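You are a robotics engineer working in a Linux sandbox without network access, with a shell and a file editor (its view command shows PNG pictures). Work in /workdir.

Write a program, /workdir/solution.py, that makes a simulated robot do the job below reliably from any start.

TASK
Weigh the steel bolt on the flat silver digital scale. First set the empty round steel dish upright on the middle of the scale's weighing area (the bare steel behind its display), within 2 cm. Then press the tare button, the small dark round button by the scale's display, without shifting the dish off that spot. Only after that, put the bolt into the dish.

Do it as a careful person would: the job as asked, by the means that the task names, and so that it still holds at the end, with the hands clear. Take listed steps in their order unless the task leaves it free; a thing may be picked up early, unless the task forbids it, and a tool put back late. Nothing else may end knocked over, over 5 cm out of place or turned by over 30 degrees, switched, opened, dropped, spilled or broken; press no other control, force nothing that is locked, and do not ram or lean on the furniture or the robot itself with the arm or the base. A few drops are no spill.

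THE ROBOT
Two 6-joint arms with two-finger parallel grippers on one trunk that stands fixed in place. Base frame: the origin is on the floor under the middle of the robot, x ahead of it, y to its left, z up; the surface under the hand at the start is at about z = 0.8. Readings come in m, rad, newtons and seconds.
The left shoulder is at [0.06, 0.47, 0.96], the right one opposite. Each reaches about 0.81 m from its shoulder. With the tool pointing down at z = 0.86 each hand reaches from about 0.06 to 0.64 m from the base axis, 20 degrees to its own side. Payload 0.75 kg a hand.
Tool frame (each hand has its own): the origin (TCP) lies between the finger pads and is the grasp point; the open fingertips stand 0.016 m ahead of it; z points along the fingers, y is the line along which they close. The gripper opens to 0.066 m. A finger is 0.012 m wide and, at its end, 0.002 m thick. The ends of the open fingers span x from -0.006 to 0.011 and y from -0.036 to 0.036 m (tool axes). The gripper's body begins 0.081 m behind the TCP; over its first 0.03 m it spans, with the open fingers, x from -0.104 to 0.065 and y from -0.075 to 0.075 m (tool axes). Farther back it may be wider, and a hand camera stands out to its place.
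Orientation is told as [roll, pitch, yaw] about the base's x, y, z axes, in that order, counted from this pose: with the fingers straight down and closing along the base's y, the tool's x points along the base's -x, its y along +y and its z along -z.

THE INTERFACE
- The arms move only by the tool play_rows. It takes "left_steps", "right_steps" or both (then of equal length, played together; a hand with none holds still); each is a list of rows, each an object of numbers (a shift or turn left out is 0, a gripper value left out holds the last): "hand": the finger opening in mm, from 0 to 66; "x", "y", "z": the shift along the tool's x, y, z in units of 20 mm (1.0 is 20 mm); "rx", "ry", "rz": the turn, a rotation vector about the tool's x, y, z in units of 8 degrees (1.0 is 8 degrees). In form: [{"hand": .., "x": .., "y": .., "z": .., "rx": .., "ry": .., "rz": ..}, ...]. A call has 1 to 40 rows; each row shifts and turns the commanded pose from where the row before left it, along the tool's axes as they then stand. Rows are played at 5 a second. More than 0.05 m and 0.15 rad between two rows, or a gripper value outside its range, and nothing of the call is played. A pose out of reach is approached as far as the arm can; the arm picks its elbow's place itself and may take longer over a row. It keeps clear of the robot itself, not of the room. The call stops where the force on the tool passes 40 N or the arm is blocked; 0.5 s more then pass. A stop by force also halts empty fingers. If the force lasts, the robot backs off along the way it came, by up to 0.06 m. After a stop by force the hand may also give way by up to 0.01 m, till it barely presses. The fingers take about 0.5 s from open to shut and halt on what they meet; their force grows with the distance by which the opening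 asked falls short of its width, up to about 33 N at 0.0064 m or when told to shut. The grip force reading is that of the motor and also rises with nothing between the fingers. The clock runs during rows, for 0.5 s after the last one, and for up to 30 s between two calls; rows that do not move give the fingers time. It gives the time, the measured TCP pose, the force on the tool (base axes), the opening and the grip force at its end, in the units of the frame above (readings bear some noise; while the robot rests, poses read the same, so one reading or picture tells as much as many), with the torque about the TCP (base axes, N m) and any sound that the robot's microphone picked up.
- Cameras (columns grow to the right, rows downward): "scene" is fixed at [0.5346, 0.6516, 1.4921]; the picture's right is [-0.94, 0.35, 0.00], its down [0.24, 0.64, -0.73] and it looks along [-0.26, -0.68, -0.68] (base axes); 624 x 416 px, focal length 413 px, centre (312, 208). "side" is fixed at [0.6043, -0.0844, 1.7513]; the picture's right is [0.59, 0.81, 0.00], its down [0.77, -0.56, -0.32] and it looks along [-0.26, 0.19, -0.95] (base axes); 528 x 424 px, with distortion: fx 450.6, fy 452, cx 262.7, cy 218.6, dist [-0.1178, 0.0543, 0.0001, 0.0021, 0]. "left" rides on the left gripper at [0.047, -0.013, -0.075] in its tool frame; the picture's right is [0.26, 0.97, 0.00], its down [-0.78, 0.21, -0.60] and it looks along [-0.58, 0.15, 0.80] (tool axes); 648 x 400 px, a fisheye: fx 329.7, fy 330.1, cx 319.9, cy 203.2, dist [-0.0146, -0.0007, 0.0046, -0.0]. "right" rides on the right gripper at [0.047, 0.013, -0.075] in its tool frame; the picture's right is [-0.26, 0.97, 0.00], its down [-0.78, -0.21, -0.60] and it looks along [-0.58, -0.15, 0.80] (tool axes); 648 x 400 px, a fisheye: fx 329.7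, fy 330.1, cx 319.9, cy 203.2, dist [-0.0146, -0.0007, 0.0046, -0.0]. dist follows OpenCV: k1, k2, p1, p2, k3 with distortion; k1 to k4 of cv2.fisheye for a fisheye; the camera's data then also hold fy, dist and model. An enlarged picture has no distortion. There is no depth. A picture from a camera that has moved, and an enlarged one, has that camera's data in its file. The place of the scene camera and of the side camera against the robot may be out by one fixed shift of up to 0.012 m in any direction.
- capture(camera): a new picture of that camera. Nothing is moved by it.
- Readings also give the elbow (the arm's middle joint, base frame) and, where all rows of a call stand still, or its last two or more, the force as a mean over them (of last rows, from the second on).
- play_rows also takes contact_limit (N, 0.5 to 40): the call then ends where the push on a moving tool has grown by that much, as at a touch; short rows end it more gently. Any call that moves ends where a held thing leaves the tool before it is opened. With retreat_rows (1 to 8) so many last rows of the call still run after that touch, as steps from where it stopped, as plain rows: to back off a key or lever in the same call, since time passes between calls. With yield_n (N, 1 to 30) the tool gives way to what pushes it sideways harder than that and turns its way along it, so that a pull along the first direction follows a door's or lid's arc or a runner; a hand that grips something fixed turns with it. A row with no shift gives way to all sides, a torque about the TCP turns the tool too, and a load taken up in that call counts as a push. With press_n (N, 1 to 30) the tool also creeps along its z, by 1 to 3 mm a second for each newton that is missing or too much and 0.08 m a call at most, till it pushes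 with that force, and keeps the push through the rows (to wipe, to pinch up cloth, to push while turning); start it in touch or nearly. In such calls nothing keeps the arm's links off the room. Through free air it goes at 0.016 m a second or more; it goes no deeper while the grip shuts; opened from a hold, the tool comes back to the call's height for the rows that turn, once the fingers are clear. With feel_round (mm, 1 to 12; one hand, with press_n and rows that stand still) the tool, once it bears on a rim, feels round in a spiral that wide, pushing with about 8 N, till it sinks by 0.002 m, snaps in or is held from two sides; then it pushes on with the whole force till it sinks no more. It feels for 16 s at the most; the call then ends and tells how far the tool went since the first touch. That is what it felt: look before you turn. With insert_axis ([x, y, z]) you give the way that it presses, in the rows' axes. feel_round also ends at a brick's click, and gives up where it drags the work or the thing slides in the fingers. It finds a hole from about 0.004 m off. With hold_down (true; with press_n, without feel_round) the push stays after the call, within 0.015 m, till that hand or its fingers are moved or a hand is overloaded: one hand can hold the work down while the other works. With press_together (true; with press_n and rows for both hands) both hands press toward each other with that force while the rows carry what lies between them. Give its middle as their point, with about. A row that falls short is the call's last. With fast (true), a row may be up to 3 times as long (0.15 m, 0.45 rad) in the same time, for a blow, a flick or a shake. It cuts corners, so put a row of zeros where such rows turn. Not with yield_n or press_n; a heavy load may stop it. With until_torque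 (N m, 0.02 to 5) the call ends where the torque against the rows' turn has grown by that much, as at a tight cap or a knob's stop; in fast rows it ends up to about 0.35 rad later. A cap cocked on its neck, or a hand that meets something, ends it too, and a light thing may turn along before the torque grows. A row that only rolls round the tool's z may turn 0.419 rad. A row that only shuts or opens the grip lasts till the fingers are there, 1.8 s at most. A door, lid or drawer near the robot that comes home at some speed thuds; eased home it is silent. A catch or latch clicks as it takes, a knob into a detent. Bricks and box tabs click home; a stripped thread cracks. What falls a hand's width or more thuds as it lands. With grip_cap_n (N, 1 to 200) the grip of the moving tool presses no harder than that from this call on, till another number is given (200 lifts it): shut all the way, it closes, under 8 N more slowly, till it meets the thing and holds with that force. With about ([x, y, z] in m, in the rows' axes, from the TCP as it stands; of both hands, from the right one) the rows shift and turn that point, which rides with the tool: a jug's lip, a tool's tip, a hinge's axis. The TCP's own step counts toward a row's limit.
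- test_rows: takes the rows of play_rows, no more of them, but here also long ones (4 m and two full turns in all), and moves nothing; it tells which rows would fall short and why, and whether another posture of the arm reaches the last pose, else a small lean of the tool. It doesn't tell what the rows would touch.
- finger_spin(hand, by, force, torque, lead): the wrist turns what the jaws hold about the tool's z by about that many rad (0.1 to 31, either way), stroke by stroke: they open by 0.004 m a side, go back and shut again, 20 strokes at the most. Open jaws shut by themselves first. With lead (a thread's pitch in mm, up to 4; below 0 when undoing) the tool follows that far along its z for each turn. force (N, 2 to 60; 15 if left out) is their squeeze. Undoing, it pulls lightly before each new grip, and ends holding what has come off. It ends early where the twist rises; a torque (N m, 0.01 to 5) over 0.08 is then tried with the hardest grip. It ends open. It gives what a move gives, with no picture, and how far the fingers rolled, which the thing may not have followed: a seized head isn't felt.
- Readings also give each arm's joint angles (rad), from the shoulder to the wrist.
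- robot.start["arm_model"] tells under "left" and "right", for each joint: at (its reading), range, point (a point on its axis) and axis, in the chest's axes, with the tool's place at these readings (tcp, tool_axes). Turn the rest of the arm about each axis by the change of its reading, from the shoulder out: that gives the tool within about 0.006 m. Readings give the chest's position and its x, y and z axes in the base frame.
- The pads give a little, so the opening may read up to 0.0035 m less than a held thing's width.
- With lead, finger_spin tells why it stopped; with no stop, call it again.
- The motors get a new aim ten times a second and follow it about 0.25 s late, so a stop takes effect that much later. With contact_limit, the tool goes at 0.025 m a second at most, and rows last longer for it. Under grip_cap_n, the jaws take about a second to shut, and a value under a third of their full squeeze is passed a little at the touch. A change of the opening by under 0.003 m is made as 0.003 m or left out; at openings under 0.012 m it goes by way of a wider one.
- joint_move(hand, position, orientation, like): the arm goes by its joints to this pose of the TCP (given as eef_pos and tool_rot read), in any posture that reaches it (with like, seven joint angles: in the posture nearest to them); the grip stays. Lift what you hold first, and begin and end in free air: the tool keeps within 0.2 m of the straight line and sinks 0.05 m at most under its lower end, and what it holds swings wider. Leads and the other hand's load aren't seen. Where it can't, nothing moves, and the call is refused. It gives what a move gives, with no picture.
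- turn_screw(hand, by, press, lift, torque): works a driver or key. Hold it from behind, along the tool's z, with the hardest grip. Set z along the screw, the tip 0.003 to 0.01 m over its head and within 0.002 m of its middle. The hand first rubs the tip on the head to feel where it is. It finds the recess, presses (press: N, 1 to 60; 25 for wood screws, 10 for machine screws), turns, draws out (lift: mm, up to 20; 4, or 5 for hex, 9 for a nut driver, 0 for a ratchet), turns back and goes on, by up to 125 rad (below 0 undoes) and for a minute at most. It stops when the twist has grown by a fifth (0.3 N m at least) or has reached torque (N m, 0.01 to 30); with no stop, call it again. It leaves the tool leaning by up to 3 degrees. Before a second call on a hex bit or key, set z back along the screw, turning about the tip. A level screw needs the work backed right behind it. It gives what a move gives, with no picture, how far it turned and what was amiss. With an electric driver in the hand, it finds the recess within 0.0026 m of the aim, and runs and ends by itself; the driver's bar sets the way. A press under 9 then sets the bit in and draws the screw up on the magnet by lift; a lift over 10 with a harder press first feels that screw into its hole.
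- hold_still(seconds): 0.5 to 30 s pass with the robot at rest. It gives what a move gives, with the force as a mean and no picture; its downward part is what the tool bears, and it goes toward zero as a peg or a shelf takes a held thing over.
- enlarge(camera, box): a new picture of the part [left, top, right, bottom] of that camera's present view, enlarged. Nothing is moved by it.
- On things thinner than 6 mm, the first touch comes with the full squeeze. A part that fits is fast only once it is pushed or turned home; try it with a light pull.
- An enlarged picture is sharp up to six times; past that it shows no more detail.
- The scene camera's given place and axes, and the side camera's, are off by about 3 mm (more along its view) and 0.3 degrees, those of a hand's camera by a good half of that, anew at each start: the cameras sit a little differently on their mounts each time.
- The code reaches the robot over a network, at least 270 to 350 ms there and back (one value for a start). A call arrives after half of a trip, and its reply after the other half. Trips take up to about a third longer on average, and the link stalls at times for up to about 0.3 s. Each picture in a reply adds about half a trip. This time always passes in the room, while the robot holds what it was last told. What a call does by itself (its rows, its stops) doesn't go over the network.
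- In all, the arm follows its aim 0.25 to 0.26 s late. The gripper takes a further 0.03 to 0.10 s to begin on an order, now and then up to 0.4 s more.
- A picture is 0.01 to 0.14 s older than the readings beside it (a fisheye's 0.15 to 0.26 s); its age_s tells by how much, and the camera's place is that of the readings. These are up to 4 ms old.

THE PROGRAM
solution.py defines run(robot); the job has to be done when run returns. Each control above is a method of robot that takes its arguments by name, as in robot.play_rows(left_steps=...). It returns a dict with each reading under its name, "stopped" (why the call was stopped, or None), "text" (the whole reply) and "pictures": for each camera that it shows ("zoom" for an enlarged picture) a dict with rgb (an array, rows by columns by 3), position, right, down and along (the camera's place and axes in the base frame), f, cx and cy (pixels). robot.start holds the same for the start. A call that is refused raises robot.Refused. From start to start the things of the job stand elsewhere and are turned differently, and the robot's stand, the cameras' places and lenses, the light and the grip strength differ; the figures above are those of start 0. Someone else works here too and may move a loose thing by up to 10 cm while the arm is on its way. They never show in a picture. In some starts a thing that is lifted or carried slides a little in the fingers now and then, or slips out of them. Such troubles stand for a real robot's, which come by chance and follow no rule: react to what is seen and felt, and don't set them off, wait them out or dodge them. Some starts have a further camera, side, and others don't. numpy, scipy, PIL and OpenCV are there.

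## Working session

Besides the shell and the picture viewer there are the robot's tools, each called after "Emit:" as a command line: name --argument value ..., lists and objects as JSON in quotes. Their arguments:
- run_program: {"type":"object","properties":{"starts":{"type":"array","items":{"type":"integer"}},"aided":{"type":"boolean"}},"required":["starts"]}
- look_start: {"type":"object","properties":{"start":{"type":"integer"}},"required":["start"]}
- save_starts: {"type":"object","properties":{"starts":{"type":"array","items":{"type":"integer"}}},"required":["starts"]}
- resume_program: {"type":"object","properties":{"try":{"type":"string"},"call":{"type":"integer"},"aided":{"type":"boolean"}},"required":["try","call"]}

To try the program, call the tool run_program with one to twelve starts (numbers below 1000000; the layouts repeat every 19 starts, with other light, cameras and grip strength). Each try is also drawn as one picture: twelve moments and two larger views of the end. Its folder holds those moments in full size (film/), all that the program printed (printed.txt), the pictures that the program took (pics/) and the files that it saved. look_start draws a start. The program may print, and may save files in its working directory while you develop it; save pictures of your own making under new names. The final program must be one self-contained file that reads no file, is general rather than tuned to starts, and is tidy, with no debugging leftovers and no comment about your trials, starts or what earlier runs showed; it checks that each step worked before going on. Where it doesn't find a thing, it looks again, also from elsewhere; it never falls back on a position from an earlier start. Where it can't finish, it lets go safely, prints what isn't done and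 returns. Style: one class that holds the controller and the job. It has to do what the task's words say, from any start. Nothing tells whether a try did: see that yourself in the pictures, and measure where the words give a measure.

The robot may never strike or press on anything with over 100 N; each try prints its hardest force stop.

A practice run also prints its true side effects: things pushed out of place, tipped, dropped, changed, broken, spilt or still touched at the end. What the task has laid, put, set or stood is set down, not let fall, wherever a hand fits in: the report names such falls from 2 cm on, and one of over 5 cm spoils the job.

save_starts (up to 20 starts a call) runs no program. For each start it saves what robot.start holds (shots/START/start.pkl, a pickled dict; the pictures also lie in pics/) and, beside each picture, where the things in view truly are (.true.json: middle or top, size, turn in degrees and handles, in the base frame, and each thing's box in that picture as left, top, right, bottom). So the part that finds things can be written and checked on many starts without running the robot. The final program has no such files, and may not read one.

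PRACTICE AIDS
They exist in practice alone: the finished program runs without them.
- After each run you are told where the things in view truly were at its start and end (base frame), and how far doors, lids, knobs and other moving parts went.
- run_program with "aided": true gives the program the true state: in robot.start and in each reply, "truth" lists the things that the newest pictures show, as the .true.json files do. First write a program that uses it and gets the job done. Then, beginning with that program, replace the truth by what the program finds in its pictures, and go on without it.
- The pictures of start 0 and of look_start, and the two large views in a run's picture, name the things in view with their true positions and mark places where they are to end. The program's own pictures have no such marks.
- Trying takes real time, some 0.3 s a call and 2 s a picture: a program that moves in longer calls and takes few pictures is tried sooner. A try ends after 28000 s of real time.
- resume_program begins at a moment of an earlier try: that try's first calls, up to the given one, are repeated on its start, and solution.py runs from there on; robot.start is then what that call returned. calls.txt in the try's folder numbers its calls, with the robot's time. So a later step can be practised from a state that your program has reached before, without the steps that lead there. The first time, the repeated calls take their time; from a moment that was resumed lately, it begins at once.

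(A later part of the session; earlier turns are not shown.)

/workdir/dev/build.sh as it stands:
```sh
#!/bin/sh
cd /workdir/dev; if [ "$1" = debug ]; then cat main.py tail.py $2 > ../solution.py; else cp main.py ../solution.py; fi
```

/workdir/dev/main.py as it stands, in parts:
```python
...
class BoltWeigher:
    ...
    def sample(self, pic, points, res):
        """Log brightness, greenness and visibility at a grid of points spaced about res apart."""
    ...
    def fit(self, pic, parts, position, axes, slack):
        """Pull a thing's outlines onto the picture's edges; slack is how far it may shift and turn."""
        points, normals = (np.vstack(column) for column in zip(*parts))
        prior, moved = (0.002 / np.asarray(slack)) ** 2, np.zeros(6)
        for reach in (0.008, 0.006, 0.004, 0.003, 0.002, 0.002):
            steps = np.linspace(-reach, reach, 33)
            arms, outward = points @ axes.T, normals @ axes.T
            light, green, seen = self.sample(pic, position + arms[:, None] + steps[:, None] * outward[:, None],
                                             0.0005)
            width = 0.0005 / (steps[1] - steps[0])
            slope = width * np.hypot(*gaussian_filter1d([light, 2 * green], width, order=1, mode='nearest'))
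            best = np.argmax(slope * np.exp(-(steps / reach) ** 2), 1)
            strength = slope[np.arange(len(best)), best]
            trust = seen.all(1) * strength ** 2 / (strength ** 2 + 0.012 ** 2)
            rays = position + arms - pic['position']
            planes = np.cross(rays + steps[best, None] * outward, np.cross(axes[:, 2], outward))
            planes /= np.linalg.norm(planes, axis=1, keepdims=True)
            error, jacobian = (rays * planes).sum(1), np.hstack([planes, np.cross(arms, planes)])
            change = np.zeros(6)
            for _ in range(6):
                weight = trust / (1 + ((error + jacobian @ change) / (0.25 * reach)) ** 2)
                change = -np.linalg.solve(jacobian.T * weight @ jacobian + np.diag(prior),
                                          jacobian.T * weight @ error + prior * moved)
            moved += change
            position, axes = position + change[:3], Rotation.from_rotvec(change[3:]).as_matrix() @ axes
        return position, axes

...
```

```bash
cd /workdir; ls runs | tail -14; cat runs/016_start89/printed.txt; cat runs/016_start89/trace.txt | cut -c1-170 | head -150
```

```text
015_start77
015_start78
016_start79
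016_start80
016_start81
016_start82
016_start83
016_start84
016_start85
016_start86
016_start87
016_start88
016_start89
016_start90
Trouble: the dish is no longer where it was
Done: the bolt is on the tared scale.
1 t=3 inspect/find_scale/overviews/park l p=[ 242.7  378.8 1059.9] F=[10.1, -6.6, 4.6] op=0.066  lag=[ 2.7 -1.2 -0.1]
2 t=6 inspect/find_scale/overviews/park r p=[ 242.3 -379.  1059.3] F=[10.0, 7.1, 5.4] op=0.066  lag=[ 2.3  1.  -0.7]
3 PIC[0] inspect/find_scale/overviews/capture scene 
    see_scale -> ([302.4 118.7 818. ], rot[0.1 0.  8. ]) score=1.55 
4 t=11 inspect/view r p=[194.8  81.3 973.1] F=[-5.5, -27.0, -7.7] op=0.066  lag=[ 0.6 -3.1  1.9]
5 PIC[1] inspect/look_at_scale/capture right 
    see_scale -> ([293.9  94.1 814.9], rot[0.1 0.3 0.9]) score=1.20 
    look_at_scale ->  ([292.4 106.  818. ], rot[-0. -0.  8.]) skew rot[-0.1 -0.3  7.1]
    see_dish -> None score=0.36 
    count_digits -> 1 
    inspect -> None centred=False tared=False loaded=False presses=[]
6 t=16 move_dish/find_dish/overviews/park r p=[ 241.4 -378.9 1059.4] F=[9.3, 3.6, 1.9] op=0.066  lag=[ 1.4  1.1 -0.6]
7 PIC[2] move_dish/find_dish/overviews/capture scene 
    see_dish -> [ 295.3 -217.1  800. ] score=1.07 
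8 t=19 move_dish/take_dish/view r p=[ 219.8 -247.9  982.7] F=[0.9, -1.0, 7.6] op=0.066  lag=[0.5 0.9 4.9]
9 PIC[3] move_dish/take_dish/capture right 
    see_dish -> [ 278.  -228.9  800. ] score=1.32 
10 t=21 move_dish/take_dish r p=[ 237.3 -302.6  885.8] F=[-1.0, 1.1, 8.4] op=0.0451  lag=[3.2 2.3 2.9]
11 PIC[4] move_dish/take_dish/capture right 
    see_dish -> [ 308.  -278.3  800. ] score=0.94 
12 t=24 let_go/lift r p=[ 231.  -306.4  938.4] F=[1.6, 3.3, -10.8] op=0.0451  lag=[-3.1 -1.5 -5.6]
13 t=28 inspect/view r p=[187.3  76.1 976.3] F=[-5.0, -27.3, -7.2] op=0.066  lag=[ 0.9 -0.6  2.5]
14 PIC[5] inspect/look_at_scale/capture right 
    see_scale -> ([293.5  94.8 814.5], rot[0.6 0.3 1.3]) score=1.09 
    look_at_scale ->  ([292.4 106.  818. ], rot[-0. -0.  8.]) skew rot[-0.1 -0.3  7.1]
    see_dish -> None score=0.43 
    count_digits -> 1 
    inspect -> None centred=False tared=False loaded=False presses=[]
15 t=33 move_dish/find_dish/overviews/park r p=[ 241.  -376.8 1059.4] F=[9.2, 6.6, 4.6] op=0.066  lag=[ 1.   3.2 -0.6]
16 PIC[6] move_dish/find_dish/overviews/capture scene 
    see_dish -> [ 317.4 -263.7  800. ] score=1.06 
17 t=36 move_dish/take_dish/view r p=[ 241.3 -295.8  981.3] F=[5.4, 2.6, 6.1] op=0.066  lag=[-0.1 -0.5  3.5]
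18 PIC[7] move_dish/take_dish/capture right 
    see_dish -> [ 301.6 -271.6  800. ] score=1.32 
19 t=39 move_dish/take_dish r p=[ 259.6 -344.   887.5] F=[0.6, 1.0, 7.7] op=0.0451  lag=[1.9 3.7 4.6]
20 PIC[8] move_dish/take_dish/capture right 
    see_dish -> [ 309.5 -275.6  800. ] score=0.61 
    feel goal [ 270.5 -334.2  834. ]
21 t=41 move_dish/take_dish/feel/feel r p=[ 266.7 -341.   864.3] F=[2.0, -1.2, 8.5] op=0.0451  lag=[2.  3.3 4.4]
22 t=42 move_dish/take_dish/feel/feel r p=[ 265.9 -341.4  858.2] F=[1.6, -2.0, 9.0] op=0.0451  lag=[1.6 3.6 4.9]
23 t=44 move_dish/take_dish/feel/feel r p=[ 267.  -340.   852.7] F=[1.5, -1.4, 8.7] op=0.0451  lag=[1.7 3.2 5.1]
24 t=45 move_dish/take_dish/feel/feel r p=[ 268.3 -339.2  847. ] F=[0.1, -2.8, 7.7] op=0.0451  lag=[2.  2.2 5. ]
25 t=47 move_dish/take_dish/feel/feel r p=[ 269.6 -336.8  840.9] F=[-0.2, -1.6, 8.3] op=0.0451  lag=[2.3 2.9 4.5]
26 t=48 move_dish/take_dish/feel/feel r p=[ 270.  -334.8  835.4] F=[-1.1, -3.5, 7.3] op=0.0451  lag=[1.6 3.1 4.7]
27 t=50 move_dish/take_dish/feel/feel r p=[ 270.9 -334.2  832.4] F=[0.0, -3.1, 4.7] op=0.0451  lag=[2.1 2.9 4.1]
28 t=51 move_dish/take_dish/grip/set_opening r p=[ 271.7 -333.9  832.8] F=[-3.0, -1.8, 3.4] op=0.0034 
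29 t=54 move_dish/lift r p=[ 263.  -339.5  918.9] F=[1.5, 2.7, -15.6] op=0.0034  lag=[-5.8 -2.4 -7.9]
30 t=59 move_dish r p=[319.4  34.1 910.5] F=[-11.4, -19.8, -4.7] op=0.0036  lag=[ 0.5 -5.  -2.3]
31 PIC[9] move_dish/capture scene 
    see_dish -> [319.9 116.4 877.7] score=1.17 
    feel goal [319.7  38.9 838.8]
32 t=62 move_dish/feel/feel r p=[321.2  37.  862.6] F=[2.0, 2.5, 3.6] op=0.0036  lag=[ 1.5 -1.9  3.8]
33 t=64 move_dish/feel/feel r p=[318.5  38.3 858.7] F=[-0.9, -2.8, 2.6] op=0.0036  lag=[ 0.2 -2.5  2.4]
34 t=65 move_dish/feel/feel r p=[318.7  38.6 856.4] F=[-1.4, -2.5, 2.2] op=0.0036  lag=[ 0.4 -2.2  2.6]
35 t=67 move_dish/feel/feel r p=[319.1  39.4 855.2] F=[1.9, 3.1, 3.3] op=0.0036  lag=[ 0.8 -1.4  3.9]
36 t=68 move_dish/feel/feel r p=[319.2  39.6 854.2] F=[2.2, 3.2, 5.8] op=0.0034  lag=[ 0.9 -1.2  5.4]
37 t=70 move_dish/feel/feel r p=[319.4  39.8 853.6] F=[0.3, -0.2, 5.7] op=0.0034  lag=[ 1.1 -1.   7.3]
38 t=71 move_dish/feel/feel r p=[320.1  40.2 852.2] F=[2.2, 1.3, 6.9] op=0.0034  lag=[ 1.8 -0.6  8.4]
39 t=72 move_dish/feel/feel r p=[321.   41.  851.2] F=[2.6, 4.1, 7.8] op=0.0034  lag=[2.7 0.2 9.9]
40 t=74 move_dish/feel/feel r p=[321.3  41.2 851. ] F=[1.0, -0.1, 9.7] op=0.0032  lag=[ 3.   0.4 12.2]
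41 t=75 move_dish/feel/feel r p=[321.1  41.  851. ] F=[-2.2, -2.8, -0.2] op=0.0034  lag=[2.8 0.2 3. ]
42 t=77 move_dish/release/set_opening r p=[321.1  40.9 851. ] F=[2.2, 3.5, -0.1] op=0.0364 
43 t=80 move_dish/release r p=[315.9  11.3 914.2] F=[9.9, 19.6, -2.7] op=0.0364  lag=[ -2.4  -0.4 -13.7]
44 t=82 inspect/view r p=[187.9  73.7 976.1] F=[-3.8, -23.7, -5.7] op=0.066  lag=[ 1.5 -3.   2.3]
45 PIC[10] inspect/look_at_scale/capture right 
    see_scale -> ([292.6  95.9 817.8], rot[ 1.9 -0.2  2.1]) score=1.17 
    look_at_scale ->  ([292.4 106.  818. ], rot[-0. -0.  8.]) skew rot[-0.1 -0.3  7.1]
    see_dish -> [295.4 119.4 818. ] score=1.04 
    count_digits -> 3 
    inspect -> None centred=False tared=False loaded=False presses=[]
46 t=87 move_dish/find_dish/overviews/park r p=[ 240.2 -377.8 1058.9] F=[10.5, 6.7, 5.3] op=0.066  lag=[ 0.2  2.2 -1.1]
47 PIC[11] move_dish/find_dish/overviews/capture scene 
    see_dish -> [303.3 109.7 800. ] score=1.25 
48 t=92 move_dish/take_dish/view r p=[228.8  74.6 999.8] F=[-5.2, -22.7, -5.4] op=0.066  lag=[ 1.5 -3.4  4. ]
49 PIC[12] move_dish/take_dish/capture right 
    see_dish -> [296.7 108.2 818. ] score=1.21 
50 t=94 move_dish/take_dish r p=[252.5  28.9 888. ] F=[7.1, 21.0, -2.1] op=0.0451  lag=[ -0.3  -3.3 -12.9]
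51 PIC[13] move_dish/take_dish/capture right 
    see_dish -> [305.6 105.8 818. ] score=0.51 
    feel goal [266.2  46.4 852. ]
52 t=97 move_dish/take_dish/feel/feel r p=[259.8  34.  883.1] F=[-5.2, -11.6, 2.9] op=0.0451  lag=[-0.6 -2.3  5.2]
53 t=98 move_dish/take_dish/feel/feel r p=[261.2  37.  877.8] F=[-6.3, -16.2, 1.2] op=0.0451  lag=[-0.8 -3.4  4.7]
54 t=100 move_dish/take_dish/feel/feel r p=[262.1  38.8 871.5] F=[-6.7, -16.9, 1.2] op=0.0451  lag=[-0.9 -3.4  4. ]
55 t=101 move_dish/take_dish/feel/feel r p=[263.8  40.3 866.2] F=[-5.6, -14.4, 2.6] op=0.0451  lag=[-0.2 -3.7  4.3]
56 t=103 move_dish/take_dish/feel/feel r p=[264.6  41.9 860.1] F=[-7.5, -16.8, 2.2] op=0.0451  lag=[-0.4 -3.9  3.9]
57 t=104 move_dish/take_dish/feel/feel r p=[265.3  43.8 854.4] F=[-6.8, -17.0, 3.4] op=0.0451  lag=[-0.8 -3.8  3.8]
58 t=106 move_dish/take_dish/feel/feel r p=[266.2  45.5 851.5] F=[-5.4, -15.2, 2.8] op=0.0451  lag=[-0.6 -3.3  4.8]
59 t=107 move_dish/take_dish/grip/set_opening r p=[269.1  46.5 853.1] F=[-4.6, -13.2, 3.9] op=0.0036 
60 t=110 move_dish/lift r p=[265.8  41.3 902.1] F=[-0.6, 0.6, -13.2] op=0.0036  lag=[ -1.   -7.5 -27. ]
61 t=112 move_dish r p=[333.4  23.5 914.9] F=[-15.2, -20.2, -5.1] op=0.0036  lag=[-1.1 -4.6 -0.2]
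    feel goal [334.5  28.1 841.1]
62 t=114 move_dish/feel/feel r p=[335.2  26.2 866.4] F=[2.4, 4.7, 3.5] op=0.0036  lag=[ 0.7 -1.9  5.3]
63 t=116 move_dish/feel/feel r p=[334.9  25.9 862.3] F=[-1.0, -4.1, 2.3] op=0.0036  lag=[ 1.1 -4.   3.7]
64 t=117 move_dish/feel/feel r p=[335.3  26.7 861.7] F=[2.1, 2.5, 3.5] op=0.0036  lag=[ 1.5 -3.2  5.6]
65 t=119 move_dish/feel/feel r p=[335.3  26.7 859.5] F=[-1.8, -5.0, 3.2] op=0.0036  lag=[ 1.5 -3.2  5.9]
66 t=120 move_dish/feel/feel r p=[335.6  27.5 858.6] F=[-0.6, -3.2, 5.0] op=0.0036  lag=[ 1.8 -2.4  7.5]
67 t=122 move_dish/feel/feel r p=[336.1  28.5 857.9] F=[1.9, 1.0, 6.7] op=0.0036  lag=[ 2.3 -1.4  9.3]
68 t=123 move_dish/feel/feel r p=[336.4  28.4 856.9] F=[3.6, 3.4, 6.5] op=0.0036  lag=[ 2.6 -1.5 10.8]
69 t=124 move_dish/feel/feel r p=[336.9  28.6 856.4] F=[0.6, -1.2, 8.6] op=0.0036  lag=[ 3.1 -1.3 12.8]
70 t=126 move_dish/feel/feel r p=[336.5  28.  856.5] F=[-5.8, -10.3, -1.2] op=0.0036  lag=[ 2.7 -1.9  3.1]
71 t=128 move_dish/release/set_opening r p=[336.3  28.  856.5] F=[0.5, 2.1, 1.1] op=0.0366 
72 t=131 move_dish/release r p=[3.324e+02 4.000e-01 9.222e+02] F=[11.9, 18.1, -2.7] op=0.0366  lag=[ -1.4  -0.5 -11.1]
73 t=133 inspect/view r p=[186.5  73.  979.5] F=[-5.8, -27.4, -6.5] op=0.066  lag=[ 0.1 -3.7  5.7]
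74 PIC[14] inspect/look_at_scale/capture right 
    see_scale -> ([291.9  95.7 815.4], rot[2.2 1.7 1.9]) score=1.20 
    look_at_scale ->  ([292.4 106.  818. ], rot[-0. -0.  8.]) skew rot[-0.1 -0.3  7.1]
    see_dish -> [322.3 112.4 818. ] score=1.22 
    count_digits -> 3 
    inspect -> None centred=False tared=False loaded=False presses=[]
75 t=138 move_dish/find_dish/overviews/park r p=[ 240.4 -380.8 1060.8] F=[10.4, 6.9, 4.8] op=0.066  lag=[ 0.4 -0.8  0.8]
76 PIC[15] move_dish/find_dish/overviews/capture scene 
    see_dish -> [330.1  96.5 800. ] score=1.25 
77 t=143 move_dish/take_dish/view r p=[ 254.    61.6 1000.1] F=[-7.2, -23.2, -5.9] op=0.066  lag=[-0.1 -3.3  4.3]
78 PIC[16] move_dish/take_dish/capture right 
    see_dish -> [322.5  97.5 818. ] score=1.17 
79 t=145 move_dish/take_dish r p=[275.7  20.2 890.3] F=[6.4, 20.5, -1.6] op=0.0451  lag=[ -2.9  -1.3 -10.6]
80 PIC[17] move_dish/take_dish/capture right 
    see_dish -> [331.2  95.  818. ] score=0.55 
    feel goal [291.8  35.6 852. ]
81 t=148 move_dish/take_dish/feel/feel r p=[284.3  24.1 887.6] F=[-1.2, -0.5, 5.3] op=0.0451  lag=[-1.7 -1.5  9.7]
82 t=149 move_dish/take_dish/feel/feel r p=[285.9  23.9 877.5] F=[-7.8, -15.8, 1.1] op=0.0451  lag=[-2.1 -3.7  4.9]
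83 t=151 move_dish/take_dish/feel/feel r p=[286.9  25.4 872.7] F=[-7.8, -15.4, 1.1] op=0.0451  lag=[-2.2 -4.   5.8]
84 t=152 move_dish/take_dish/feel/feel r p=[288.   27.7 866.9] F=[-7.0, -15.6, 2.3] op=0.0451  lag=[-2.1 -3.5  5.6]
85 t=154 move_dish/take_dish/feel/feel r p=[289.   29.  861.5] F=[-7.2, -16.0, 2.1] op=0.0451  lag=[-2.1 -3.9  5.8]
86 t=155 move_dish/take_dish/feel/feel r p=[290.1  30.9 856.6] F=[-5.9, -11.7, 2.2] op=0.0451  lag=[-2.  -3.8  6.6]
87 t=156 move_dish/take_dish/feel/feel r p=[291.3  32.4 850.3] F=[-8.1, -15.3, 1.3] op=0.0451  lag=[-1.9 -4.1  5.9]
88 t=158 move_dish/take_dish/grip/set_opening r p=[295.7  34.2 853.3] F=[-4.4, -11.4, 3.4] op=0.0024 
89 t=161 move_dish/lift r p=[291.2  27.9 904.3] F=[0.3, -0.6, -12.1] op=0.0024  lag=[ -2.   -8.6 -25. ]
90 t=163 move_dish r p=[318.9  18.8 916.9] F=[-11.9, -18.9, -5.4] op=0.0024  lag=[-3.5 -5.4  1.6]
    feel goal [322.4  24.2 841.3]
91 t=166 move_dish/feel/feel r p=[321.   21.6 868. ] F=[2.0, 3.4, 3.1] op=0.0024  lag=[-1.4 -2.6  6.7]
92 t=167 move_dish/feel/feel r p=[320.7  21.6 861.2] F=[-11.8, -18.0, -0.4] op=0.0024  lag=[-3.1 -5.2  2.4]
93 t=168 move_dish/feel/feel r p=[320.9  22.  860.8] F=[-7.9, -13.0, 1.4] op=0.0024  lag=[-2.9 -4.8  4.5]
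94 t=170 move_dish/feel/feel r p=[321.5  22.6 860.3] F=[-6.0, -8.9, 3.6] op=0.0024  lag=[-2.3 -4.2  6.5]
95 t=171 move_dish/feel/feel r p=[322.2  23.6 859.5] F=[-4.3, -7.1, 4.4] op=0.0024  lag=[-1.6 -3.2  8.2]
96 t=173 move_dish/feel/feel r p=[322.7  24.1 858.5] F=[-2.9, -4.8, 5.5] op=0.0024  lag=[-1.1 -2.7  9.7]
97 t=174 move_dish/feel/feel r p=[323.6  24.7 857.5] F=[-0.9, -3.5, 6.1] op=0.0024  lag=[-0.2 -2.1 11.2]
98 t=175 move_dish/feel/feel r p=[324.5  25.1 856.5] F=[0.7, -1.1, 6.9] op=0.0024  lag=[ 0.7 -1.7 12.7]
99 t=177 move_dish/feel/feel r p=[325.1  25.2 855.5] F=[3.7, 3.1, 10.4] op=0.0024  lag=[ 1.3 -1.6 14.2]
100 t=178 move_dish/feel/feel r p=[325.3  25.4 855.4] F=[2.7, 1.1, 11.9] op=0.0024  lag=[ 1.5 -1.4 16.6]
101 t=180 move_dish/feel/feel r p=[324.5  24.1 855.8] F=[-4.4, -7.1, -1.8] op=0.0024  lag=[ 0.7 -2.7  3.4]
102 t=182 move_dish/release/set_opening r p=[324.4  24.  855.9] F=[0.8, 1.8, 0.1] op=0.0364 
103 t=184 move_dish/release r p=[321.6  -3.1 922.3] F=[11.2, 16.7, -2.4] op=0.0364  lag=[ -2.2  -0.9 -10. ]
104 t=187 inspect/view r p=[186.2  71.7 979.7] F=[-5.2, -26.5, -7.4] op=0.066  lag=[-0.2 -5.   5.9]
105 PIC[18] inspect/look_at_scale/capture right 
    see_scale -> ([292.9  95.5 816.5], rot[ 0.8 -0.6  1.5]) score=1.25 
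    look_at_scale ->  ([292.4 106.  818. ], rot[-0. -0.  8.]) skew rot[-0.1 -0.3  7.1]
    see_dish -> [300.3 104.9 818. ] score=1.20 
    count_digits -> 3 
    inspect -> None centred=True tared=False loaded=False presses=[]
```

```bash
cd /workdir/dev && cp main.py main_v4.py && python3 - <<'E'
s=open('main.py').read()
old="""            light, green, seen = self.sample(pic, position + arms[:, None] + steps[:, None] * outward[:, None],
                                             0.0005)
"""
new="""            probes = position + arms[:, None] + steps[:, None] * outward[:, None]
            light, green, seen = self.sample(pic, probes, 0.0005)
"""
assert old in s
open('main.py','w').write(s.replace(old,new))
E
./build.sh && cd .. && python3 -c "import ast;ast.parse(open('solution.py').read())" && cmp solution.py dev/main.py && grep -nE "open\(|pickle|truth|trace|import" solution.py; awk 'length>110' solution.py | wc -l; python3 -m pyflakes solution.py 2>&1 | head
```

```text
6:import cv2
7:import numpy as np
8:from scipy.ndimage import gaussian_filter1d, maximum_filter
9:from scipy.spatial.transform import Rotation
0
python3.13: No module named pyflakes
```

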